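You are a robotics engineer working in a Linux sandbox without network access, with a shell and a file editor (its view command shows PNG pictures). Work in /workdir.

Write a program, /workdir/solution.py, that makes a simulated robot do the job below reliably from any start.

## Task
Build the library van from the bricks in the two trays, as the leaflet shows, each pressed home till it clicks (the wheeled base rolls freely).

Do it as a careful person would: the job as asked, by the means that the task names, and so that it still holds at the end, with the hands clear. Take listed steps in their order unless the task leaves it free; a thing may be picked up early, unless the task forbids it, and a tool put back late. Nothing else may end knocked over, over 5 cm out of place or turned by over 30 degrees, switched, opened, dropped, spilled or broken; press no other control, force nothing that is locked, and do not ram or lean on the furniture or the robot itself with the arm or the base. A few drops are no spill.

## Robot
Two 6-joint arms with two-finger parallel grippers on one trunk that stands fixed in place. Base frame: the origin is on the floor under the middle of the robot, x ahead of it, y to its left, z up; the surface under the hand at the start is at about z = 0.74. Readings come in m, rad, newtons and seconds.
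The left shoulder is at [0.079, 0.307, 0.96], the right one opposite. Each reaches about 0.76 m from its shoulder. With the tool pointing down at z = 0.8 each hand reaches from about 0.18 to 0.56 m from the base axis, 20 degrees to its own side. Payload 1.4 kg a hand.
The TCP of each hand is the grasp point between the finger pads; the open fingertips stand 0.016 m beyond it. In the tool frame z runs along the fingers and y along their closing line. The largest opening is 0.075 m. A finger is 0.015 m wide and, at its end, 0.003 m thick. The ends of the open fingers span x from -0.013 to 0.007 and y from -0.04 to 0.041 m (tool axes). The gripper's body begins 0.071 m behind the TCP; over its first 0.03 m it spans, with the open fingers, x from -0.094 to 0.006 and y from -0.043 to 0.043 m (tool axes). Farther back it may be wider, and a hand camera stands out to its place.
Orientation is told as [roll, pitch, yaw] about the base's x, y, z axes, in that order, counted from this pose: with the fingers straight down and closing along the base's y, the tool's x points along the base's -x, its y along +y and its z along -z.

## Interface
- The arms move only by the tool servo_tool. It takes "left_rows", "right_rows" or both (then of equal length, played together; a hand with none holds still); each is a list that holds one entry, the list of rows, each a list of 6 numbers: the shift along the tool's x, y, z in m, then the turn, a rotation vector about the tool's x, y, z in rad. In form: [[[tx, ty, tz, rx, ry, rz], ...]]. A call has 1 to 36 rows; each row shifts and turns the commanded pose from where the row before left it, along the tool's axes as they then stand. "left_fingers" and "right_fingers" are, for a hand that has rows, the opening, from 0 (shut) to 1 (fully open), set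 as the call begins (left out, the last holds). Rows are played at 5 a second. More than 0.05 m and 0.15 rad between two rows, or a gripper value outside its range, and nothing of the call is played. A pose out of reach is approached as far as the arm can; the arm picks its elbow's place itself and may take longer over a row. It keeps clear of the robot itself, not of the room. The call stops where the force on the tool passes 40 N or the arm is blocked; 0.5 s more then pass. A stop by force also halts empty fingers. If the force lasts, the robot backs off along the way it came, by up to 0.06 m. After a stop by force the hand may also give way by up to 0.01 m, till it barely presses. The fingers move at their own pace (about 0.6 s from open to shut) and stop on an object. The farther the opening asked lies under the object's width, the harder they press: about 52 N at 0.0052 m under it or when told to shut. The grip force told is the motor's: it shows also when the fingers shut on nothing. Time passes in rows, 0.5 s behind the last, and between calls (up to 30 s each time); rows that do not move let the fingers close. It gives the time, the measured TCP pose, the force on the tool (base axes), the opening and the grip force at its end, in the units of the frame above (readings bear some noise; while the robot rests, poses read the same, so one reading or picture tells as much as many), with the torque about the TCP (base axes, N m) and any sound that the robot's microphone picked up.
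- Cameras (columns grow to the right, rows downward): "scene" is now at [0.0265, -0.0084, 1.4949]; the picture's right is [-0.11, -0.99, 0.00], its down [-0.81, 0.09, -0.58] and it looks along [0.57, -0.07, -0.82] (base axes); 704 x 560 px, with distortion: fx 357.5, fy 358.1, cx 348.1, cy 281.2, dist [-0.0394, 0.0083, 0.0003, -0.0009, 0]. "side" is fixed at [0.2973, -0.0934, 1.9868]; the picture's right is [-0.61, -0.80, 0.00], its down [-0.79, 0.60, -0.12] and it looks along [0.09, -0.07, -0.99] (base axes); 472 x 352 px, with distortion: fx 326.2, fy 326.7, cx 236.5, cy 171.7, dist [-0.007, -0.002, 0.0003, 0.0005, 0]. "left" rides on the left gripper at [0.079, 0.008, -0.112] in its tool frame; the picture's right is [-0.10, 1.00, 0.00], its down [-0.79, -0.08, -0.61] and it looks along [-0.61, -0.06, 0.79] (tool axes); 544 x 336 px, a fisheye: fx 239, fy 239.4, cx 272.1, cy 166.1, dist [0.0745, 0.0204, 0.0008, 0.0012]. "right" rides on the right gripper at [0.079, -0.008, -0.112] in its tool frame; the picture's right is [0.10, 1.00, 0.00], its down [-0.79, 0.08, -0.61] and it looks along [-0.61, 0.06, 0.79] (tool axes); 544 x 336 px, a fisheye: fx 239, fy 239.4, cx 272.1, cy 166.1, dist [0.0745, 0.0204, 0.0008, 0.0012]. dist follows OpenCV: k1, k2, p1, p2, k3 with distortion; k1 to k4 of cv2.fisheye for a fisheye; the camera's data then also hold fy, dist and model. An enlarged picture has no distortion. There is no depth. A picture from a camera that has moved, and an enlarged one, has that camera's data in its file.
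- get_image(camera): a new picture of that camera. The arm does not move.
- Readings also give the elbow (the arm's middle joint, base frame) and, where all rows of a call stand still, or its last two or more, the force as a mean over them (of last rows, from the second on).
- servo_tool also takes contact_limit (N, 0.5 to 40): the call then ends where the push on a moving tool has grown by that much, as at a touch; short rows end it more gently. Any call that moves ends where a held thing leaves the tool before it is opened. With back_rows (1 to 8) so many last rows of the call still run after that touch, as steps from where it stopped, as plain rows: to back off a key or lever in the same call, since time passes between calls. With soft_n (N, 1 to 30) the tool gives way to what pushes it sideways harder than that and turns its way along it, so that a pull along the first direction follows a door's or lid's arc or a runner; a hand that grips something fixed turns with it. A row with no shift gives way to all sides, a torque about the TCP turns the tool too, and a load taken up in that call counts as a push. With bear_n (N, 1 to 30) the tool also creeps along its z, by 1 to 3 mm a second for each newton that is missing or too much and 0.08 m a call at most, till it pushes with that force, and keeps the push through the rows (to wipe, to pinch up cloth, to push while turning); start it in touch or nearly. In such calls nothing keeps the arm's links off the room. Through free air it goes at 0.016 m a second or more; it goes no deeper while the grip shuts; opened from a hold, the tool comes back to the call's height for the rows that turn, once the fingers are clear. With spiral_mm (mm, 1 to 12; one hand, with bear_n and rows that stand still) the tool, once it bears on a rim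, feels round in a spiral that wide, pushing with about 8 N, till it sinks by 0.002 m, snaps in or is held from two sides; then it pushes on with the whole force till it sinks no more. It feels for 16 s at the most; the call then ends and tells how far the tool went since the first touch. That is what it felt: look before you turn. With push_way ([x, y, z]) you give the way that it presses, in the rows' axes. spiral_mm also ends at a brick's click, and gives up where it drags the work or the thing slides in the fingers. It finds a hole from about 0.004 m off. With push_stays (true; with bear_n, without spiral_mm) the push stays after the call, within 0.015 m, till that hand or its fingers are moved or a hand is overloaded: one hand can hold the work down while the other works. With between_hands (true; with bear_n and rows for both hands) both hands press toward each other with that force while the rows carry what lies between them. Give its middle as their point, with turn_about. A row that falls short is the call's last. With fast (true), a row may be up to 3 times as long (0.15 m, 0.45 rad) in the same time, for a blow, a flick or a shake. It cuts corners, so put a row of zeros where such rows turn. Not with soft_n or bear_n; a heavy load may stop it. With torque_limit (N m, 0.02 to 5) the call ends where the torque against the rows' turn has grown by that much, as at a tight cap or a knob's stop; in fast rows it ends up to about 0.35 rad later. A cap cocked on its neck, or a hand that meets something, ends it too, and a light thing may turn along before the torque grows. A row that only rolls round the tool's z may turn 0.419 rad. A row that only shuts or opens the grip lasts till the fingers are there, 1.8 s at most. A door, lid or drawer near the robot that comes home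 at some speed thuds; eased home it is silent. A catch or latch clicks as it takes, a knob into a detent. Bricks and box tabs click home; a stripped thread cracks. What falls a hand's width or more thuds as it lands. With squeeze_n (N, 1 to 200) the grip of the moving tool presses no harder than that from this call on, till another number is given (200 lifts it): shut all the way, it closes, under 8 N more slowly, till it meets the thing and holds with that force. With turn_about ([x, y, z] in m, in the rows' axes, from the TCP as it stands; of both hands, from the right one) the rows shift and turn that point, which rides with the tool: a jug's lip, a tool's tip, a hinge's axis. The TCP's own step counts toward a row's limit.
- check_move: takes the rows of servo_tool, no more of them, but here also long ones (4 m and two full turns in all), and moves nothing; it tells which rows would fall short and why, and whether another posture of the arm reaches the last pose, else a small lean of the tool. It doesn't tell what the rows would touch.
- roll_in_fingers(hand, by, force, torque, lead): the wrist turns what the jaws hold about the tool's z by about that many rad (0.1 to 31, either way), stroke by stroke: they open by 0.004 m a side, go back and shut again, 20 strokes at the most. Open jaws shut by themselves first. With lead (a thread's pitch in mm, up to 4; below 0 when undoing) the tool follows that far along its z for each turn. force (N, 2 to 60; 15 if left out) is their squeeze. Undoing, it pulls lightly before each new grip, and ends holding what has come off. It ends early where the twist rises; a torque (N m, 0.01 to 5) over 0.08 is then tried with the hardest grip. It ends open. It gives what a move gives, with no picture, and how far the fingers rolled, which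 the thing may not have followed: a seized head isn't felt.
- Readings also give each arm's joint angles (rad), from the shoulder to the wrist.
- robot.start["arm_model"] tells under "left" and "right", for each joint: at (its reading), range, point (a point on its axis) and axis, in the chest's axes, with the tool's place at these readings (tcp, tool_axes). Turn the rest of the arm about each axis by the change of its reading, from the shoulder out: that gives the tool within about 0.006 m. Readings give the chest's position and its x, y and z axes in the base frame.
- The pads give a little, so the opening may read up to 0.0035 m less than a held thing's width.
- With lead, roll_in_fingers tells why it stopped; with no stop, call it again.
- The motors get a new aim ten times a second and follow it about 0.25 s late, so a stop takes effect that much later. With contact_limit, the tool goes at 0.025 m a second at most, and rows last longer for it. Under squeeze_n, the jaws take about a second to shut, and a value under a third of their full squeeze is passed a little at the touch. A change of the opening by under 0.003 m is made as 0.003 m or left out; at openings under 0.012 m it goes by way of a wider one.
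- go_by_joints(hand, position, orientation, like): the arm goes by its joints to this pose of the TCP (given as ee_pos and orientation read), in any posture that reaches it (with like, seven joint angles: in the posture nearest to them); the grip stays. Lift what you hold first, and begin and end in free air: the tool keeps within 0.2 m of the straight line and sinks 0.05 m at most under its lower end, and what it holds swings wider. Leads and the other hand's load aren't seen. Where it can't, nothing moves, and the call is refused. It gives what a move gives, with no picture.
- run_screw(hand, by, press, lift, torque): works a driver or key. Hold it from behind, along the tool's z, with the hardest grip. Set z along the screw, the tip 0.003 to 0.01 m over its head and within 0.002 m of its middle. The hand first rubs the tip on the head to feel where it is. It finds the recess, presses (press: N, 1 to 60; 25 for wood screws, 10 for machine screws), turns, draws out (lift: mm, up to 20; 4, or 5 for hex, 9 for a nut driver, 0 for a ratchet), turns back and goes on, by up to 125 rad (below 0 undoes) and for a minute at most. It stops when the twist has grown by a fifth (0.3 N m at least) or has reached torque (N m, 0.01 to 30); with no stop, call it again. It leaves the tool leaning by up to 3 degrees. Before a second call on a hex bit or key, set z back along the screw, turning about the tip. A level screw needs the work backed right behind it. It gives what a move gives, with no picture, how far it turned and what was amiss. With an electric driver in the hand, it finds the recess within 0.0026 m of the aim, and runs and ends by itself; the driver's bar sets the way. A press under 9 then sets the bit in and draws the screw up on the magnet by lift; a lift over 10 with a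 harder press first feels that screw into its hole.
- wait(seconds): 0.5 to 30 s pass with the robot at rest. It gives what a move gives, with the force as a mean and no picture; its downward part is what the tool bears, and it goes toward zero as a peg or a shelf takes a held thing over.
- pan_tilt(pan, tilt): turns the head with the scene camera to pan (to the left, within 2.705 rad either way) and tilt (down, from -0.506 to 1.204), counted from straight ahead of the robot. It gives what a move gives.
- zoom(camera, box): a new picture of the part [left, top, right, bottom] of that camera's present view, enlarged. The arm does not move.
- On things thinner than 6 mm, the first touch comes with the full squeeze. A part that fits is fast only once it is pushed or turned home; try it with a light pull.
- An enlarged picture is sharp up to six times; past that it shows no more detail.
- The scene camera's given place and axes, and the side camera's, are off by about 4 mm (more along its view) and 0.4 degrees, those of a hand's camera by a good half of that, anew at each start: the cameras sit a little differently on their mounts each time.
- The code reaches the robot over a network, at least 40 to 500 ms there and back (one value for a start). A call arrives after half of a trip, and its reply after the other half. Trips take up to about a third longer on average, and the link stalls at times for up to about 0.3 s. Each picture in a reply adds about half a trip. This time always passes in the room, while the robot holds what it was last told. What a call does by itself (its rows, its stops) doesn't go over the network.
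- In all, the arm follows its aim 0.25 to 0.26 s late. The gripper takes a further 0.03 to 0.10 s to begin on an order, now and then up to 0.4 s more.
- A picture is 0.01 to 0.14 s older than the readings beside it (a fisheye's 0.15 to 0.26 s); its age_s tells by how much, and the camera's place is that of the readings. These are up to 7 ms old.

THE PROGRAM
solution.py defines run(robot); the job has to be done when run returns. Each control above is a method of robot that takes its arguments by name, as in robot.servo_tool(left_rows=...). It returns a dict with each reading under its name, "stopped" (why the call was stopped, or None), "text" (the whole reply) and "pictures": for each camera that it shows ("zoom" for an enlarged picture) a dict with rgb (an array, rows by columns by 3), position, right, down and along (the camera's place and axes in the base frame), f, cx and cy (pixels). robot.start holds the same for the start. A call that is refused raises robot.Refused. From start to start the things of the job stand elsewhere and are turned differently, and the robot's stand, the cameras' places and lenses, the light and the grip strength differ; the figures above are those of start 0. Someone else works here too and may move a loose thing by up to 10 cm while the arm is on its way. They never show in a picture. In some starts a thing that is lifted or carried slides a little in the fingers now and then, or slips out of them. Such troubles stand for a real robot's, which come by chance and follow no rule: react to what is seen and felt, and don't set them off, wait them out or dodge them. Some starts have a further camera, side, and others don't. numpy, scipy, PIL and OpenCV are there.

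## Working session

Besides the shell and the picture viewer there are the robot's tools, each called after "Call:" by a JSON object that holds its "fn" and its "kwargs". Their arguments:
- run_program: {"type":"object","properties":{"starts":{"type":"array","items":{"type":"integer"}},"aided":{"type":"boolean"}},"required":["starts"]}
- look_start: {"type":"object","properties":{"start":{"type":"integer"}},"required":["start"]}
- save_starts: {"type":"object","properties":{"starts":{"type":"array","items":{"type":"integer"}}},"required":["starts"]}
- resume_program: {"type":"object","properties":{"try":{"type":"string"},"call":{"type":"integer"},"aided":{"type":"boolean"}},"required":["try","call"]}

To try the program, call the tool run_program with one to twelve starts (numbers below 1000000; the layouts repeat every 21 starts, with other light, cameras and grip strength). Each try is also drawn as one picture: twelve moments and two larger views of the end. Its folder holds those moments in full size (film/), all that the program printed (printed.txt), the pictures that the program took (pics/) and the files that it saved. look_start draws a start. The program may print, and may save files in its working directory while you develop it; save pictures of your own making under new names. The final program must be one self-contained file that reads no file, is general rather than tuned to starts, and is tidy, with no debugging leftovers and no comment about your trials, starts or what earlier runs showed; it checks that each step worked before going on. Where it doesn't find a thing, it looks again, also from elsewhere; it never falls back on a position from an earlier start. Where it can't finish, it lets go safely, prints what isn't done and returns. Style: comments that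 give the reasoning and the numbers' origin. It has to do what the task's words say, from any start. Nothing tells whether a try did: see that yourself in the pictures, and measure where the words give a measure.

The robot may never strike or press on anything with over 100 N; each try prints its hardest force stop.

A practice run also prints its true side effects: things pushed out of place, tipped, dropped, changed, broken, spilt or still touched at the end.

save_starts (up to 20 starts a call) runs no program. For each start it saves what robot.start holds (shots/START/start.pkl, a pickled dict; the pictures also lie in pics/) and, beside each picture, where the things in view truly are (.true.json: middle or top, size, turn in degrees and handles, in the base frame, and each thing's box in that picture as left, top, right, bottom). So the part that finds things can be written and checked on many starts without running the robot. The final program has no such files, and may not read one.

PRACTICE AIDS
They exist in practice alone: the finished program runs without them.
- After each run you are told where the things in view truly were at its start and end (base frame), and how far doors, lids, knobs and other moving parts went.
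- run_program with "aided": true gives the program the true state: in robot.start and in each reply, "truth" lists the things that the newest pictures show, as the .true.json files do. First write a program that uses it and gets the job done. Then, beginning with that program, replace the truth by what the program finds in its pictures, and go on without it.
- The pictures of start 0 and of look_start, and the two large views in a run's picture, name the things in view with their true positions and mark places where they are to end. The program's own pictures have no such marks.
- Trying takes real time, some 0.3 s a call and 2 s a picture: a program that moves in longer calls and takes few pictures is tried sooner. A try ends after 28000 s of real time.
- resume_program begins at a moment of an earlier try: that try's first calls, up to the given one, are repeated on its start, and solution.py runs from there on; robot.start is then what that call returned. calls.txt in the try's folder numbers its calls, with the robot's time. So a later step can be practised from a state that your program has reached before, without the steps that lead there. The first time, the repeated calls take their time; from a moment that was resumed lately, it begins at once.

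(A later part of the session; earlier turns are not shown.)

```bash
cd /workdir && cat src/30_vision.py src/35_survey.py
```

```text
# ---------------------------------------------------------------------------
# Fitting a model to a picture
# ---------------------------------------------------------------------------

class Picture:
    """An enlarged (so undistorted) picture, with the camera's pose in the base frame."""

    def __init__(self, data, camera=None):
        self.rgb = np.asarray(data["rgb"])
        self.f, self.centre = data["f"], np.array([data["cx"], data["cy"]])
        self.size = np.array(self.rgb.shape[1::-1])
        self.camera = camera_pose(data) if camera is None else camera
        self.smooth = cv2.GaussianBlur(self.rgb.astype(np.float32), (0, 0), 1.0)
        self.slopes = [cv2.Sobel(self.smooth, cv2.CV_32F, 1 - axis, axis, scale=1 / 8) for axis in (0, 1)]
        # What counts as a faint edge: well above the grain, and less where it is dark.
        grain = np.median(np.abs(self.slopes[0][::3, ::3]))
        light = cv2.blur(self.smooth.mean(2), (7, 7))
        self.faint = (1.0 + 4 * grain) * (0.35 + light / 220)
        self.fields = {}

    @property
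    def eye(self):
        return self.camera[:3, 3]

    def cut_out(self, cut):
        """The part [rows, columns] as a picture of its own."""
        other = copy.copy(self)
        other.rgb, other.smooth, other.faint = self.rgb[cut], self.smooth[cut], self.faint[cut]
        other.slopes, other.fields = [slope[cut] for slope in self.slopes], {}
        other.centre = self.centre - (cut[1].start, cut[0].start)
        other.size = np.array(other.rgb.shape[1::-1])
        return other

    def project(self, points):
        """Pixels and depths of base-frame points."""
        local = apply(inverse(self.camera), points)
        depth = np.maximum(local[..., 2:], 1e-3)
        return self.f * local[..., :2] / depth + self.centre, depth[..., 0]

    def on_level(self, pixels, height):
        """Where the rays of these pixels meet a level plane."""
        pixels = np.asarray(pixels, float)
        rays = np.concatenate([(pixels - self.centre) / self.f, np.ones_like(pixels[..., :1])], -1)
        rays = rays @ self.camera[:3, :3].T
        return self.eye + rays * (height - self.eye[2]) / rays[..., 2:]

    def holds(self, pixels, margin=2):
        return ((pixels > margin) & (pixels < self.size - 1 - margin)).all(-1)

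    def scale_at(self, point):
        """Pixels per metre there."""
        return self.f / self.project(point)[1]

    def sample(self, image, pixels):
        pixels = np.asarray(pixels, np.float32)
        grid = pixels.reshape(len(pixels), -1, 2)
        found = cv2.remap(image, grid, None, cv2.INTER_LINEAR, borderMode=cv2.BORDER_REPLICATE)
        return found.reshape(pixels.shape[:-1] + image.shape[2:])

    def edges_across(self, pixels, normals, reach):
        """Offsets and weights (0 to 1) of all edges that cross each short search line."""
        steps = np.arange(-reach - 1, reach + 2)
        spots = pixels[:, None] + steps[:, None] * normals[:, None]
        gx, gy = (self.sample(slope, spots) for slope in self.slopes)
        nx, ny = normals[:, 0, None, None], normals[:, 1, None, None]
        across = np.sqrt(((gx * nx + gy * ny) ** 2).mean(2))
        along = np.sqrt(((gx * ny - gy * nx) ** 2).mean(2))
        before, here, after = across[:, :-2], across[:, 1:-1], across[:, 2:]
        peak = (here > before) & (here >= after)
        offsets = steps[1:-1] + np.where(peak, 0.5 * (before - after) / (before - 2 * here + after - 1e-9), 0)
        faint = self.sample(self.faint, spots[:, 1:-1])
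        clear = np.maximum(here - 1.5 * along[:, 1:-1], 0) ** 2
        return offsets, peak * clear / (here ** 2 + faint ** 2)

    def direction_field(self, shrink):
        """Edge direction (doubled angle) times certainty, at a coarser scale."""
        if shrink not in self.fields:
            small = cv2.resize(self.smooth, None, fx=1 / shrink, fy=1 / shrink, interpolation=cv2.INTER_AREA)
            faint = cv2.resize(self.faint, small.shape[1::-1], interpolation=cv2.INTER_AREA)
            gx, gy = (cv2.Sobel(small, cv2.CV_32F, 1 - axis, axis, scale=1 / 8) for axis in (0, 1))
            xx, yy, xy = (gx * gx).mean(2), (gy * gy).mean(2), (gx * gy).mean(2)
            norm = xx + yy + (faint * (1 + 0.5 * shrink)) ** 2
            self.fields[shrink] = np.dstack([(xx - yy) / norm, 2 * xy / norm])
        return self.fields[shrink]


def camera_pose(data):
    return axes_pose([data[axis] for axis in ("right", "down", "along")], data["position"])


def visible_edges(picture, shape, frame, screens=None):
    """The model's edge points that neither it nor the screens (base frame) hide."""
    edges = shape.seen_from(apply(inverse(frame), picture.eye))
    if screens is not None:
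        edges = edges[~screens.hide(apply(frame, edges[:, :3]), picture.eye, grow=0.7 * MM)]
    return edges


def trace(picture, edges, frame):
    """Pixels of edge points and the edges' normals in the picture."""
    pixels = picture.project(apply(frame, edges[:, :3]))[0]
    tangents = picture.project(apply(frame, edges[:, :3] + 1e-4 * edges[:, 3:]))[0] - pixels
    tangents /= np.linalg.norm(tangents, axis=1)[:, None] + 1e-12
    return pixels, tangents[:, ::-1] * (1, -1)


def search(picture, shape, guesses, reach, screens=None, cell=0.9 * MM):
    """Slide each guess over the picture; give (score, pose) of its best match, best first.

    A match scores the agreement of the edges' directions, which averages to
    nothing over clutter. The pose is moved in its own x-y plane.
    """
    scale = picture.scale_at(apply(guesses[0], shape.middle))
    shrink = max(1, round(scale * cell))
    span = int(reach * scale / shrink) + 1
    field = cv2.copyMakeBorder(picture.direction_field(shrink), *[2 * span] * 4, cv2.BORDER_CONSTANT)
    windows = np.lib.stride_tricks.sliding_window_view(field, (2 * span + 1, 2 * span + 1), (0, 1))
    matches = []
    for guess in guesses:
        edges = visible_edges(picture, shape, guess, screens)
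        edges = edges[np.linspace(0, len(edges) - 1, min(len(edges), 400)).astype(int)]
        pixels, normals = trace(picture, edges, guess)
        cells = np.rint((pixels + 0.5) / shrink - 0.5).astype(int) + span
        inside = ((cells >= 0) & (cells < windows.shape[1::-1])).all(1)
        if inside.sum() < 12:
            continue
        nx, ny = normals[inside].T
        wanted = np.stack([nx * nx - ny * ny, 2 * nx * ny], 1).astype(np.float32)
        scores = np.tensordot(wanted, windows[cells[inside, 1], cells[inside, 0]], 2) / len(edges)
        row, column = np.unravel_index(scores.argmax(), scores.shape)
        middle = apply(guess, shape.middle)
        pixel = picture.project(middle)[0] + (np.array([column, row]) - span) * shrink
        ray = picture.camera[:3, :3] @ np.r_[(pixel - picture.centre) / picture.f, 1]
        spot = picture.eye + ray * ((middle - picture.eye) @ guess[:3, 2]) / (ray @ guess[:3, 2])
        matches.append((float(scores.max()), pose(position=spot - middle) @ guess))
    return sorted(matches, key=lambda match: -match[0])


class Fit:
    """A fitted pose, the share of the model's edges found there, and the pose's covariance."""

    def __init__(self, frame, score=0.0, count=0, covariance=np.eye(6)):
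        self.frame, self.score, self.count, self.covariance = frame, score, count, covariance


def refine(picture, shape, guess, spread, reach=2 * MM, screens=None, prior=None):
    """Pull the model's edges onto the picture's.

    spread: how far the pose may be from the prior (default: the guess), as three
    shifts and three turns in the model's axes. Every edge near a model point
    pulls on it, inside a window that narrows step by step.
    """
    frame, prior = guess, guess if prior is None else prior
    stiffness = np.diag(1 / np.asarray(spread, float) ** 2)
    widest = max(2.0, reach * picture.scale_at(apply(guess, shape.middle)))
    for stage, window in enumerate((widest, max(2.0, widest / 2), 2.0)):
        if stage != 1:
            edges = visible_edges(picture, shape, frame, screens)
        pixels, normals = trace(picture, edges, frame)
        inside = picture.holds(pixels)
        if inside.sum() < 12:
            return Fit(guess)
        points, pixels, normals = edges[inside, :3], pixels[inside], normals[inside]
        offsets, weights = picture.edges_across(pixels, normals, int(window) + 2)
        # How each point moves along its normal when the pose changes.
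        local = inverse(picture.camera) @ frame
        x, y, z = apply(local, points).T
        nx, ny = normals.T
        pull = np.stack([nx, ny, -(nx * x + ny * y) / z], 1) * (picture.f / z)[:, None] @ local[:3, :3]
        rates = np.hstack([pull, np.cross(points, pull)])
        away, change = twist_of(inverse(prior) @ frame), np.zeros(6)
        for width in np.geomspace(window / 2, max(0.8, window / 5), 7):
            near = weights * np.exp(-0.5 * ((offsets - (rates @ change)[:, None]) / width) ** 2)
            total = near.sum(1)
            targets = (near * offsets).sum(1) / (total + 1e-9)
            # Neighbouring points err alike, so each counts as thrice as vague as the window.
            trust = total / (total + 0.3) / (3 * width) ** 2
            normal = rates.T @ (rates * trust[:, None]) + stiffness
            change = np.linalg.solve(normal, rates.T @ (trust * targets) - stiffness @ away)
        frame = frame @ pose_of(change)
    return Fit(frame, float(near.max(1).mean()), len(points), np.linalg.inv(normal))


# ---------------------------------------------------------------------------
# Finding the things on the table with the scene camera
# ---------------------------------------------------------------------------

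TABLE = 0.74                        # height of the table, as the task gives it
TRAY_FLOOR, TRAY_RIM_TOP, TRAY_RIM = 6 * MM, 13 * MM, 6 * MM
AREA = ((0.20, -0.68), (0.78, 0.68))    # all that the two arms can reach of the table

# Hue (degrees) of each plastic with the table as grey, and the least saturation:
# the warm ones have to stand out from the wood of the trays' rims.
HUES = {"red": (2, 0.65), "orange": (24, 0.7), "yellow": (41, 0.7), "green": (139, 0.45),
        "teal": (176, 0.35), "blue": (219, 0.5), "purple": (268, 0.4)}


def lens_pixels(data, local):
    """Where points, in the camera's axes, fall in its plain (distorted) picture."""
    local = np.asarray(local, float)
    off_axis = np.hypot(local[..., 0], local[..., 1]) + 1e-9
    if data["model"] == "fisheye":
        radius, terms = np.arctan2(off_axis, local[..., 2]), data["dist"]
    else:
        radius, terms = off_axis / local[..., 2], data["dist"][:2]
    radius = radius * (1 + sum(k * radius ** (2 * i + 2) for i, k in enumerate(terms)))
    return local[..., :2] * (radius / off_axis)[..., None] * (data["f"], data["fy"]) + (data["cx"], data["cy"])


def stitch(tiles):
    """Enlarged pictures of one camera at rest as one picture, blended where they overlap."""
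    f = float(np.median([tile["f"] for tile in tiles]))
    corners = np.array([(-tile["cx"] / tile["f"], -tile["cy"] / tile["f"]) for tile in tiles]) * f
    extents = np.array([np.array(tile["rgb"].shape[1::-1]) * f / tile["f"] for tile in tiles])
    origin = corners.min(0)
    size = tuple(int(n) for n in (corners + extents).max(0) - origin)
    total, weight = np.zeros(size[::-1] + (3,), np.float32), np.zeros(size[::-1], np.float32)
    for tile, corner in zip(tiles, corners):
        place = np.c_[np.eye(2) * f / tile["f"], corner - origin]
        inward = [np.minimum(np.arange(n), np.arange(n)[::-1]) for n in tile["rgb"].shape[:2]]
        share = cv2.warpAffine(np.minimum.outer(*inward).astype(np.float32), place, size)
        total += share[..., None] * cv2.warpAffine(tile["rgb"].astype(np.float32), place, size,
                                                   flags=cv2.INTER_CUBIC, borderMode=cv2.BORDER_REPLICATE)
        weight += share
    rgb = (total / (weight[..., None] + 1e-6)).clip(0, 255).astype(np.uint8)
    return dict(tiles[0], rgb=rgb, f=f, cx=-origin[0], cy=-origin[1])


def disc(diameter):
    return cv2.getStructuringElement(cv2.MORPH_ELLIPSE, (int(diameter) | 1,) * 2)


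def morph(mask, operation, diameter):
    return cv2.morphologyEx(mask.astype(np.uint8), operation, disc(diameter)) > 0


def table_grey(colours):
    """The table's colour among colours from the table and the trays: their less red half."""
    colours = colours.reshape(-1, 3)
    redness = colours[:, 0] / (colours.sum(1) + 1)
    return np.median(colours[redness <= np.median(redness)], 0)


def hue_saturation_value(image, grey):
    return cv2.split(cv2.cvtColor((image / grey).astype(np.float32), cv2.COLOR_RGB2HSV))


def hue_gap(hue, other):
    return np.abs((hue - other + 180) % 360 - 180)


def colour_masks(image, grey):
    hue, saturation, value = hue_saturation_value(image, grey)
    nearest = np.argmin([hue_gap(hue, h) for h, _ in HUES.values()], 0)
    masks = {name: (nearest == i) & (hue_gap(hue, h) < 25) & (saturation > least) & (value > 0.2)
             for i, (name, (h, least)) in enumerate(HUES.items())}
    masks["black"] = (value < 0.33) & ~np.any(list(masks.values()), 0)
    return masks


class Furniture:
    """The table's front edge, the trays and the leaflet, from a plain scene picture."""

    STEP = 2 * MM

    def __init__(self, data):
        xs, ys = np.arange(0.14, 0.92, self.STEP), np.arange(-0.7, 0.7, self.STEP)
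        self.origin = np.array([xs[0], ys[0]])
        x, y = np.meshgrid(xs, ys, indexing="ij")

        def from_above(height):
            local = apply(inverse(camera_pose(data)), np.dstack([x, y, np.full_like(x, height)]))
            return cv2.remap(cv2.GaussianBlur(data["rgb"].astype(np.float32), (0, 0), 0.7),
                             lens_pixels(data, local).astype(np.float32), None, cv2.INTER_LINEAR)

        view = from_above(TABLE)
        grey = table_grey(view[(x > 0.32) & (x < 0.66) & (np.abs(y) < 0.45)])
        hue, saturation, value = hue_saturation_value(view, grey)
        # The floor and the table's edge band are wood: walk from the robot until the wood ends.
        wood = (saturation > 0.25) | (value < 0.5)
        self.front = float(xs[np.argmax(wood[:, np.abs(ys) < 0.3].mean(1) < 0.35)])

        # The leaflet is the one wide thing behind the parts that is brighter than the table.
        paper = morph((value > 1.08 * np.median(value[(x > 0.6) & (np.abs(y) < 0.4) & (x < 0.7)]))
                      & (x > 0.6) & (np.abs(y) < 0.42) & (saturation < 0.25) & (hue_gap(hue, 350) > 25),
                      cv2.MORPH_CLOSE, 5)
        self.leaflet = self.near_edge(paper)

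        hue, saturation, value = hue_saturation_value(from_above(TABLE + TRAY_RIM_TOP), grey)
        tray = ((hue_gap(hue, 350) < 25) & (saturation > 0.08) | (hue_gap(hue, 30) < 20) & (saturation > 0.25))
        tray = morph(tray & (x > self.front + 0.02) & (x < 0.8), cv2.MORPH_CLOSE, 3)
        self.trays = [self.rectangle_in(tray & (side * y > -0.05)) for side in (1, -1)]
        self.trays = [tray for tray in self.trays if tray is not None]

    def largest(self, mask, narrowest):
        """Outline points (base frame) of the largest patch, without holes and narrow outgrowths."""
        filled = np.zeros(mask.shape, np.uint8)
        cv2.drawContours(filled, cv2.findContours(mask.astype(np.uint8), cv2.RETR_EXTERNAL,
                                                  cv2.CHAIN_APPROX_NONE)[0], -1, 1, -1)
        outlines = cv2.findContours(morph(filled, cv2.MORPH_OPEN, narrowest / self.STEP).astype(np.uint8),
                                    cv2.RETR_EXTERNAL, cv2.CHAIN_APPROX_NONE)[0]
        if not outlines:
            return None
        return max(outlines, key=cv2.contourArea)[:, 0, ::-1] * self.STEP + self.origin

    def near_edge(self, mask):
        """The two ends of the leaflet's foot."""
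        outline = self.largest(mask, 0.05)
        if outline is None:
            return None
        ys = np.linspace(outline[:, 1].min() + 0.06, outline[:, 1].max() - 0.06, 15)
        xs = np.array([outline[np.abs(outline[:, 1] - y) < 2 * self.STEP, 0].min() for y in ys])
        slope = np.median((xs[7:] - xs[:-7]) / (ys[7:] - ys[:-7]))
        ends = np.array([outline[:, 1].min(), outline[:, 1].max()])
        return np.c_[np.median(xs - slope * ys) + slope * ends, ends]

    def rectangle_in(self, mask):
        """Pose and half sizes of a tray. Medians of its sides ignore bricks that touch it."""
        outline = self.largest(mask, 0.06)
        if outline is None:
            return None
        middle = (outline.min(0) + outline.max(0)) / 2

        def sides(yaw):
            local = (outline - middle) @ turn((0, 0, yaw))[:2, :2]
            axis = np.abs(local / np.abs(local).max(0)).argmax(1)
            groups = [local[(axis == a) & (sign * local[:, a] > 0), a] for a in (0, 1) for sign in (-1, 1)]
            places = np.array([np.median(group) for group in groups])
            return sum(np.minimum(np.abs(g - p), 4 * MM).sum() for g, p in zip(groups, places)), places

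        yaw = min(np.arange(-45, 45, 0.5) * DEG, key=lambda yaw: sides(yaw)[0])
        places = sides(yaw)[1].reshape(2, 2)
        return flat(*middle, TABLE, yaw) @ shift(*places.mean(1)), np.ptp(places, axis=1) / 2 + self.STEP / 2

    def solids(self):
        hulls = []
        for frame, (x, y) in self.trays:
            boxes = [((-x, -y), (x, y), TRAY_FLOOR - MM)]
            boxes += [(low, high, TRAY_RIM_TOP) for low, high in (
                ((-x, -y), (TRAY_RIM - x, y)), ((x - TRAY_RIM, -y), (x, y)),
                ((-x, -y), (x, TRAY_RIM - y)), ((-x, y - TRAY_RIM), (x, y)))]
            hulls += [apply(frame, box_corners((*low, -0.02), (*high, top))) for low, high, top in boxes[1:]]
        if self.leaflet is not None:
            hulls.append([(x + back, y, TABLE + z) for x, y in self.leaflet
                          for back, z in ((0, -0.02), (0.05, 0.3), (0.15, 0.3), (0.15, -0.02))])
        return Solids(hulls)

    def level(self, point):
        """Height of what lies under this point: the table or a tray's floor."""
        inside = any((np.abs(apply(inverse(frame), np.r_[point[:2], TABLE])[:2]) < half).all()
                     for frame, half in self.trays)
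        return TABLE + inside * TRAY_FLOOR


def silhouette(picture, shape, frame, grow=0):
    """Mask of the picture that the shape covers."""
    mask = np.zeros(picture.rgb.shape[:2], np.uint8)
    for hull in shape.solids.hulls:
        outline = cv2.convexHull(np.rint(picture.project(apply(frame, hull))[0]).astype(np.int32))
        cv2.fillConvexPoly(mask, outline, 1)
        if grow:
            cv2.polylines(mask, [outline], True, 1, 2 * grow)
    return mask > 0


class Part:
    """A loose thing as last seen: its own frame, and the frame of the face it lies on."""

    def __init__(self, kind, colour, frame, score=0.0, evidence=0.0):
        self.kind, self.colour, self.frame = kind, colour, frame
        self.score, self.evidence = score, evidence
        self.shape = SHAPES[kind]
        self.seen_as = None

    def __str__(self):
        return f"{self.colour} {self.kind}"

    @property
    def middle(self):
        return apply(self.frame, self.shape.middle)


# Yaws that differ to the eye: sloped bricks have a front, the round one has no yaw.
def distinct_yaws(kind):
    if kind == "round 1x1":
        return [0.0]
    small = max(SHAPES[kind].high - SHAPES[kind].low) < 0.05
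    return np.arange(0, 360 if kind.startswith("slope") else 180, 9 if small else 4 if kind == "base" else 6) * DEG


ON_A_LEVEL = (0.01, 0.01, 0.0005, 0.005, 0.005, 0.2)


def best_match(picture, mask, colour, kinds, pixel, reach, furniture):
    """The kind and pose that explain most edges around a pixel of a colour's mask."""
    found = []
    for kind in kinds:
        shape = SHAPES[kind]
        level = furniture.level(picture.on_level(pixel, TABLE + TRAY_FLOOR + shape.middle[2]))
        x, y, _ = picture.on_level(pixel, level + shape.middle[2])
        guesses = [flat(x, y, level, yaw) for yaw in distinct_yaws(kind)]
        for _, guess in search(picture, shape, guesses, reach, cell=1.3 * MM)[:3]:
            fit = refine(picture, shape, guess, ON_A_LEVEL, 2.5 * MM)
            if fit.count:
                filled = mask[silhouette(picture, shape, fit.frame)].mean()
                # Edges found count for a model and edges missed against it, so a
                # small part does not win by fitting a piece of a large one.
                evidence = fit.count * (fit.score * min(1.0, filled / 0.8) - 0.2)
                found.append(Part(kind, colour, fit.frame, fit.score, evidence))
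    return max(found, key=lambda part: part.evidence, default=None)


def find_parts(picture, furniture, wanted):
    """All that looks like one of the wanted (colour, kind) pairs, the clearest first."""
    columns, rows = np.meshgrid(*(np.arange(n, dtype=np.float32) for n in picture.size))
    x, y, _ = cv2.split(picture.on_level(np.dstack([columns, rows]), TABLE + 0.02))
    area = (x > furniture.front - 0.01) & (x < AREA[1][0]) & (np.abs(y) < AREA[1][1])
    grey = table_grey(picture.smooth[area & (x > 0.32) & (x < 0.66) & (np.abs(y) < 0.45)][::50])
    masks = colour_masks(picture.smooth, grey)
    # White parts hardly differ from the table in colour, but they are full of edges.
    hue, saturation, value = hue_saturation_value(picture.smooth, grey)
    coloured = np.any(list(masks.values()), 0) | (saturation > 0.28)
    steep = np.sqrt((picture.slopes[0] ** 2 + picture.slopes[1] ** 2).mean(2)) > 1.3 * picture.faint
    edgy = morph(steep & ~morph(coloured, cv2.MORPH_DILATE, 9), cv2.MORPH_CLOSE, 19)
    masks["white"] = morph(edgy, cv2.MORPH_OPEN, 9)
    masks["black"] = morph(morph(masks["black"], cv2.MORPH_CLOSE, 9), cv2.MORPH_OPEN, 15)

    parts = []
    for colour in {colour for colour, _ in wanted}:
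        kinds = sorted({kind for c, kind in wanted if c == colour})
        matching = masks[colour] if colour != "white" else ~coloured & (value > 0.6)
        count, labels, boxes, _ = cv2.connectedComponentsWithStats(
            morph(masks[colour] & area, cv2.MORPH_OPEN, 3).astype(np.uint8))
        for label in range(1, count):
            left, top, width, height, _ = boxes[label]
            # Work on a cut-out: the whole picture would be slow.
            corner = np.maximum((left - 90, top - 90), 0)
            cut = np.s_[corner[1]:top + height + 90, corner[0]:left + width + 90]
            rest = labels[cut] == label
            scale = picture.scale_at(picture.on_level((left, top), TABLE))
            least = (2500 if colour == "black" else 110) * (MM * scale) ** 2
            if rest.sum() < least or max(width, height) > 0.26 * scale:
                continue
            detail = picture.cut_out(cut)
            while rest.sum() >= least:
                spots = np.argwhere(rest)[:, ::-1]
                reach = max(8 * MM, np.ptp(spots, axis=0).max() / 2 / scale - 12 * MM)
                part = best_match(detail, matching[cut], colour, kinds,
                                  (spots.min(0) + spots.max(0)) / 2, min(reach, 0.07), furniture)
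                if part is None or part.evidence < 5:
                    break
                covered = silhouette(detail, part.shape, part.frame, grow=4)
                if (rest & covered).sum() < least / 2:
                    break
                parts.append(part)
                rest = morph(rest & ~covered, cv2.MORPH_OPEN, 7)
    return sorted(parts, key=lambda part: -part.evidence)
```

```bash
cd /workdir && cat src/40_arm.py src/45_hand.py
```

```text
# ---------------------------------------------------------------------------
# Arms
# ---------------------------------------------------------------------------

FINGERS_DOWN = np.diag([-1.0, 1.0, -1.0])
JOINTS = [0, 1, 3, 4, 5, 6]         # the third of the seven readings is no joint

# A joint stands still until its command is this far off (rad): its friction
# over its stiffness, found by moving each joint slowly to and fro. About 2 mrad
# of travel carry it from the middle of that band to the edge.
DEAD_BAND = np.array([8.0, 26.0, 14.0, 9.0, 13.5, 12.5]) * 1e-3
PRE_SLIDING = 2.5e-3
SAG = np.array([0, 3.0, 4.0, 3.0, 0, 0]) * 1e-3     # rest position beyond the band's middle
# Half the play between each motor and its link, as the hand camera shows it.
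BACKLASH = np.array([3.7, 1.5, 0.3, 0.8, 2.0, 1.5]) * 1e-3
# Joint stiffness (N m per rad), from how far the command has to lead for a given force.
STIFFNESS = np.array([80.0, 80.0, 80.0, 10.0, 10.0, 10.0])
STILL = [0.0] * 6


class Linkage:
    """Forward and inverse kinematics from the robot's arm model."""

    def __init__(self, start, hand):
        model = start["arm_model"][hand]
        chest = np.array(start["chest position"]).round(2)
        self.at = np.array(model["at"])[JOINTS]
        self.limits = np.array(model["range"])[JOINTS]
        self.points = np.array(model["point"])[JOINTS] + chest
        self.axes = np.array(model["axis"])[JOINTS]
        self.axes /= np.linalg.norm(self.axes, axis=1)[:, None]
        self.tool = axes_pose(model["tool_axes"], np.array(model["tcp"]) + chest)
        # The last two axes cross in the wrist point, which lies in the plane of
        # the three parallel joints.
        self.wrist = self.points[4] + self.axes[4] * (self.axes[4] @ (self.points[5] - self.points[4]))
        self.wrist_in_tool = apply(inverse(self.tool), self.wrist)
        self.outward = np.cross(self.axes[1], (0, 0, 1))
        self.upper = self.in_plane(self.points[2] - self.points[1])
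        self.fore = self.in_plane(self.points[3] - self.points[2])
        self.straight = self.at[2] - np.angle(self.fore / self.upper)

    def in_plane(self, vector):
        """A vector of the arm's plane as a complex number whose angle grows with the joints'."""
        return complex(vector[2], vector @ self.outward)

    def chain(self, joints):
        """The tool's pose, and each joint's axis and a point on it."""
        frame, axes, points = np.eye(4), [], []
        for axis, point, angle in zip(self.axes, self.points, joints - self.at):
            axes.append(frame[:3, :3] @ axis)
            points.append(apply(frame, point))
            rotation = turn(axis * angle)
            frame = frame @ pose(rotation, point - rotation @ point)
        return frame @ self.tool, np.array(axes), np.array(points)

    def forward(self, joints):
        return self.chain(joints)[0]

    def jacobian(self, joints, point=None):
        """Speed of a point on the tool (rows 0-2) and its turn (rows 3-5) per joint."""
        tool, axes, points = self.chain(joints)
        point = tool[:3, 3] if point is None else point
        return np.vstack([np.cross(axes, point - points).T, axes.T])

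    def solve(self, tool):
        """Joint angles (elbow up) for a pose, unlimited; None if it is too far."""
        origin, pitch_axis = self.points[0], self.axes[1]
        wrist = apply(tool, self.wrist_in_tool) - origin
        swing = wrap(math.atan2(wrist[1], wrist[0]) - math.atan2(self.outward[1], self.outward[0]))
        back = turn((0, 0, -swing))
        change = back @ tool[:3, :3] @ self.tool[:3, :3].T
        roll_axis = change @ self.axes[5]
        sense = np.sign(np.cross(self.axes[4], self.axes[5]) @ pitch_axis)
        side = sense * (math.asin(np.clip(roll_axis @ pitch_axis, -1, 1))
                        - math.asin(self.axes[5] @ pitch_axis))
        sideways = turn(self.axes[4] * side)
        pitch = np.angle(self.in_plane(roll_axis) / self.in_plane(sideways @ self.axes[5]))
        pitched = turn(pitch_axis * pitch)
        rest = cv2.Rodrigues((pitched @ sideways).T @ change)[0].ravel() @ self.axes[5]
        span = self.in_plane(back @ wrist + origin + pitched @ (self.points[3] - self.wrist)
                             - self.points[1])
        upper, fore = abs(self.upper), abs(self.fore)
        cosine = (abs(span) ** 2 - upper ** 2 - fore ** 2) / (2 * upper * fore)
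        if abs(cosine) > 1:
            return None
        bend = math.acos(cosine)
        shoulder = np.angle(span / (upper + fore * np.exp(1j * bend)) / self.upper)
        elbow = self.straight + bend - self.at[2]
        joints = self.at + (swing * self.axes[0][2], shoulder, elbow, pitch - shoulder - elbow, side, rest)
        joints[[3, 5]] = wrap(joints[[3, 5]])
        return joints

    def slack(self, joints):
        """Distance (rad) from the nearest end of a joint's range or from the straight elbow."""
        if joints is None:
            return -1.0
        return min((joints - self.limits[:, 0]).min(), (self.limits[:, 1] - joints).min(),
                   (joints[2] - self.straight) / 2)


class Arm:
    """One arm, driven joint by joint with the joints' friction and play allowed for."""

    def __init__(self, robot, hand):
        self.robot, self.name = robot, hand
        self.link = Linkage(robot.start, hand)
        self.motors = np.array(robot.start[hand + "_joint angles"])[JOINTS]
        self.play = np.zeros(6)             # motor minus link
        self.aim = self.motors - SAG        # the commanded joint angles
        self.fingers = FULL_OPENING
        self.read(robot.start)

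    @property
    def joints(self):
        return self.motors - self.play

    def read(self, reply):
        motors = np.array(reply[self.name + "_joint angles"])[JOINTS]
        self.play = np.clip(self.play + motors - self.motors, -BACKLASH, BACKLASH)
        self.reply, self.motors = reply, motors
        self.force = np.array(reply[self.name + "_contact_force"])
        self.opening = reply[self.name + "_grip_width"]

    def rows_to(self, aims):
        """Rows that lead the command through these joint angles."""
        rows, last = [], self.link.forward(self.aim)
        for aim in aims:
            tool = self.link.forward(aim)
            step = twist_of(inverse(last) @ tool)
            parts = math.ceil(max(np.linalg.norm(step[:3]) / 0.045, np.linalg.norm(step[3:]) / 0.135, 1e-6))
            for part in range(1, parts + 1):
                tool = self.link.forward(self.aim + (aim - self.aim) * part / parts)
                rows.append([float(x) for x in twist_of(inverse(last) @ tool)])
                last = tool
            self.aim = np.array(aim)
        return rows

    def aims_for(self, path):
        """Commands that lead each joint by its play and dead band in the way it is going."""
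        joints, play, aims = self.joints, self.play, []
        lead = self.aim + SAG - self.motors
        # A joint that has stuck keeps the extra lead it has, so that repeated
        # small corrections add up until it moves.
        most = np.clip(lead, DEAD_BAND, 1.5 * DEAD_BAND)
        least = np.clip(lead, -1.5 * DEAD_BAND, -DEAD_BAND)
        for point in path:
            moved = np.abs(point - self.joints) > 4 * PRE_SLIDING
            most, least = np.where(moved, DEAD_BAND, most), np.where(moved, -DEAD_BAND, least)
            lead = np.clip(lead + (point - joints) * DEAD_BAND / PRE_SLIDING, least, most)
            play = np.clip(play + (point - joints) * BACKLASH / PRE_SLIDING * 2, -BACKLASH, BACKLASH)
            joints = point
            aims.append(point + play + lead - SAG)
        return aims

    def send(self, rows, fingers=None, **options):
        if fingers is not None:
            self.fingers = float(np.clip(fingers, 0, FULL_OPENING))
            options[self.name + "_fingers"] = self.fingers / FULL_OPENING
        self.sounds = ""
        for first in range(0, len(rows), 36):
            self.read(self.robot.servo_tool(**{self.name + "_rows": [rows[first:first + 36]]}, **options))
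            if self.reply["stopped"]:
                break
        return not self.reply["stopped"]

    def follow(self, path, **options):
        """Go through these joint angles; False if the arm was stopped."""
        return self.send(self.rows_to(self.aims_for(path)) + [STILL], **options)


class Hand(Arm):
    """An arm with its camera, which teaches it where it truly is.

    The errors are: offset and gain of each joint's reading, a shift and a turn of
    the whole arm, and a shift and a turn of the tool against the last joint.
    """

    ERROR_SPREAD = np.r_[[0.04] * 6, 0.01, 0.02, 0.02, 0.02, 0.01, 0.005,
                         0.015, 0.008, 0.008, 0.01, 0.02, 0.01, [0.001] * 3, [0.004] * 3]
    USUAL = np.array([0, 0.8, 1.3, 1.0, 1.57, 0])       # where the gains have no effect
    UNEXPLAINED = np.r_[[0.8 * MM] * 3, [0.3 * DEG] * 3]    # what this model leaves over in a look

    def __init__(self, robot, hand):
        super().__init__(robot, hand)
        self.lens = robot.start["pictures"][hand]
        self.mount = inverse(self.link.forward(self.joints)) @ camera_pose(self.lens)
        self.sightings = []
        self.set_errors(np.zeros(24))
        self.held = self.hold = None        # the part in the fingers and its pose in the tool's axes

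    def set_errors(self, errors):
        self.errors = errors
        self.offsets, self.gains = errors[:6], errors[6:12]
        self.footing = shift(*self.link.points[0]) @ pose_of(errors[12:18]) @ shift(*-self.link.points[0])
        self.flange = pose_of(errors[18:])

    def true_joints(self, joints):
        return joints + self.offsets + self.gains * (joints - self.USUAL)

    def tool_at(self, joints):
        return self.footing @ self.link.forward(self.true_joints(joints)) @ self.flange

    @property
    def tool(self):
        return self.tool_at(self.joints)

    def joints_for(self, tool, slack=0.03):
        """Joint readings that put the tool there; None if that leaves less slack (rad)."""
        true = self.link.solve(inverse(self.footing) @ tool @ inverse(self.flange))
        if true is None:
            return None
        joints = (true - self.offsets + self.gains * self.USUAL) / (1 + self.gains)
        return joints if self.link.slack(joints) >= slack else None

    def learn(self, seen, expected, vagueness, key):
        """Take in that a thing standing level near `expected` was seen at `seen`.

        vagueness: how far its x, y and yaw may be from the expected ones.
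        Sightings with the same key are of one thing that has not moved.
        """
        self.sightings.append((self.joints, inverse(self.tool) @ seen, expected, vagueness, key))
        things = {}
        for *_, vagueness, key in self.sightings:
            things.setdefault(key, (24 + 3 * len(things), vagueness))
        spread = np.concatenate([self.ERROR_SPREAD] + [vagueness for _, vagueness in things.values()])
        values = np.r_[self.errors, np.zeros(3 * len(things))]
        for step in range(3):
            normal, pull = np.diag(spread ** -2.0), -values / spread ** 2
            for joints, in_tool, expected, _, key in self.sightings:
                first = things[key][0]
                tool, axes, points = self.link.chain(self.true_joints(joints))
                tool = self.footing @ tool @ self.flange
                found, (x, y, yaw) = tool @ in_tool, values[first:first + 3]
                truth = shift(x, y) @ expected @ spin(z=yaw)
                miss = np.r_[found[:3, 3] - truth[:3, 3], turn_vector(found[:3, :3] @ truth[:3, :3].T)]
                rates = np.zeros((6, len(values)))
                rates[:, :6] = np.vstack([np.cross(axes, found[:3, 3] - apply(self.footing, points)).T, axes.T])
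                rates[:, 6:12] = rates[:, :6] * (joints - self.USUAL)
                for column, frame in ((12, shift(*self.link.points[0])), (18, tool)):
                    rates[:3, column:column + 3] = rates[3:, column + 3:column + 6] = frame[:3, :3]
                    rates[:3, column + 3:column + 6] = np.cross(frame[:3, :3].T, found[:3, 3] - frame[:3, 3]).T
                rates[[0, 1, 5], [first, first + 1, first + 2]] = -1
                weights = self.UNEXPLAINED ** -2.0
                if step:    # a sighting that fits badly counts for less
                    weights = weights / (1 + (miss ** 2 @ weights) / 25)
                normal += rates.T @ (rates * weights[:, None])
                pull -= rates.T @ (weights * miss)
            values = values + np.linalg.solve(normal, pull)
            self.set_errors(values[:24])
        return self.tool @ self.sightings[-1][1]

    def look(self, points, margin=0.0):
        """An enlarged picture that shows these points with a margin (m) around them."""
        camera = self.tool @ self.mount
        local = apply(inverse(camera), points)
        pixels = lens_pixels(self.lens, local)
        size = np.array(self.lens["rgb"].shape[1::-1])
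        # 46 pixels make the sixfold enlargement, past which there is no more detail.
        half = np.ptp(pixels, axis=0).max() / 2 + margin * self.lens["f"] / np.linalg.norm(local.mean(0))
        half = np.clip(half, 46, 120)
        middle = np.clip((pixels.min(0) + pixels.max(0)) / 2, half, size - half)
        box = [int(x) for x in np.r_[middle - half, middle + half]]
        return Picture(self.robot.zoom(camera=self.name, box=box)["pictures"]["zoom"], camera)

    def finger_screens(self):
        return make_fingers(self.opening).solids.moved(self.tool)

    def find_own_fingers(self):
        """Correct the camera's place on its mount by where it sees the open fingers."""
        fingers = make_fingers(self.opening)
        picture = self.look(apply(self.tool, fingers.edges[:, :3]), 5 * MM)
        guess = search(picture, fingers, [self.tool], 5 * MM)[0][1]
        fit = refine(picture, fingers, guess, [3 * MM] * 3 + [0.003] * 3, 2 * MM, prior=self.tool)
        if fit.score > 0.35:
            self.mount = inverse(fit.frame) @ picture.camera
        return fit

    def line_to(self, tool, step=0.01):
        """Joint angles along the straight way there; None if any is out of reach."""
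        start = self.tool
        way, rotation = tool[:3, 3] - start[:3, 3], turn_vector(tool[:3, :3] @ start[:3, :3].T)
        count = int(max(np.linalg.norm(way) / step, np.linalg.norm(rotation) / 0.08)) + 2
        path = [self.joints_for(pose(turn(rotation * t) @ start[:3, :3], start[:3, 3] + way * t), 0.005)
                for t in eased(count)]
        return None if any(joints is None for joints in path) else path

    def glide(self, tool, step=0.01, **options):
        path = self.line_to(tool, step)
        return path is not None and self.follow(path, **options)


def eased(count):
    """Shares of a way that starts and ends slowly."""
    return (1 - np.cos(np.linspace(0, math.pi, count + 1)[1:])) / 2


def joint_path(start, *stations):
    path = []
    for goal in stations:
        path += [start + (goal - start) * t for t in eased(int(np.abs(goal - start).max() / 0.1) + 2)]
        start = goal
    return path
```

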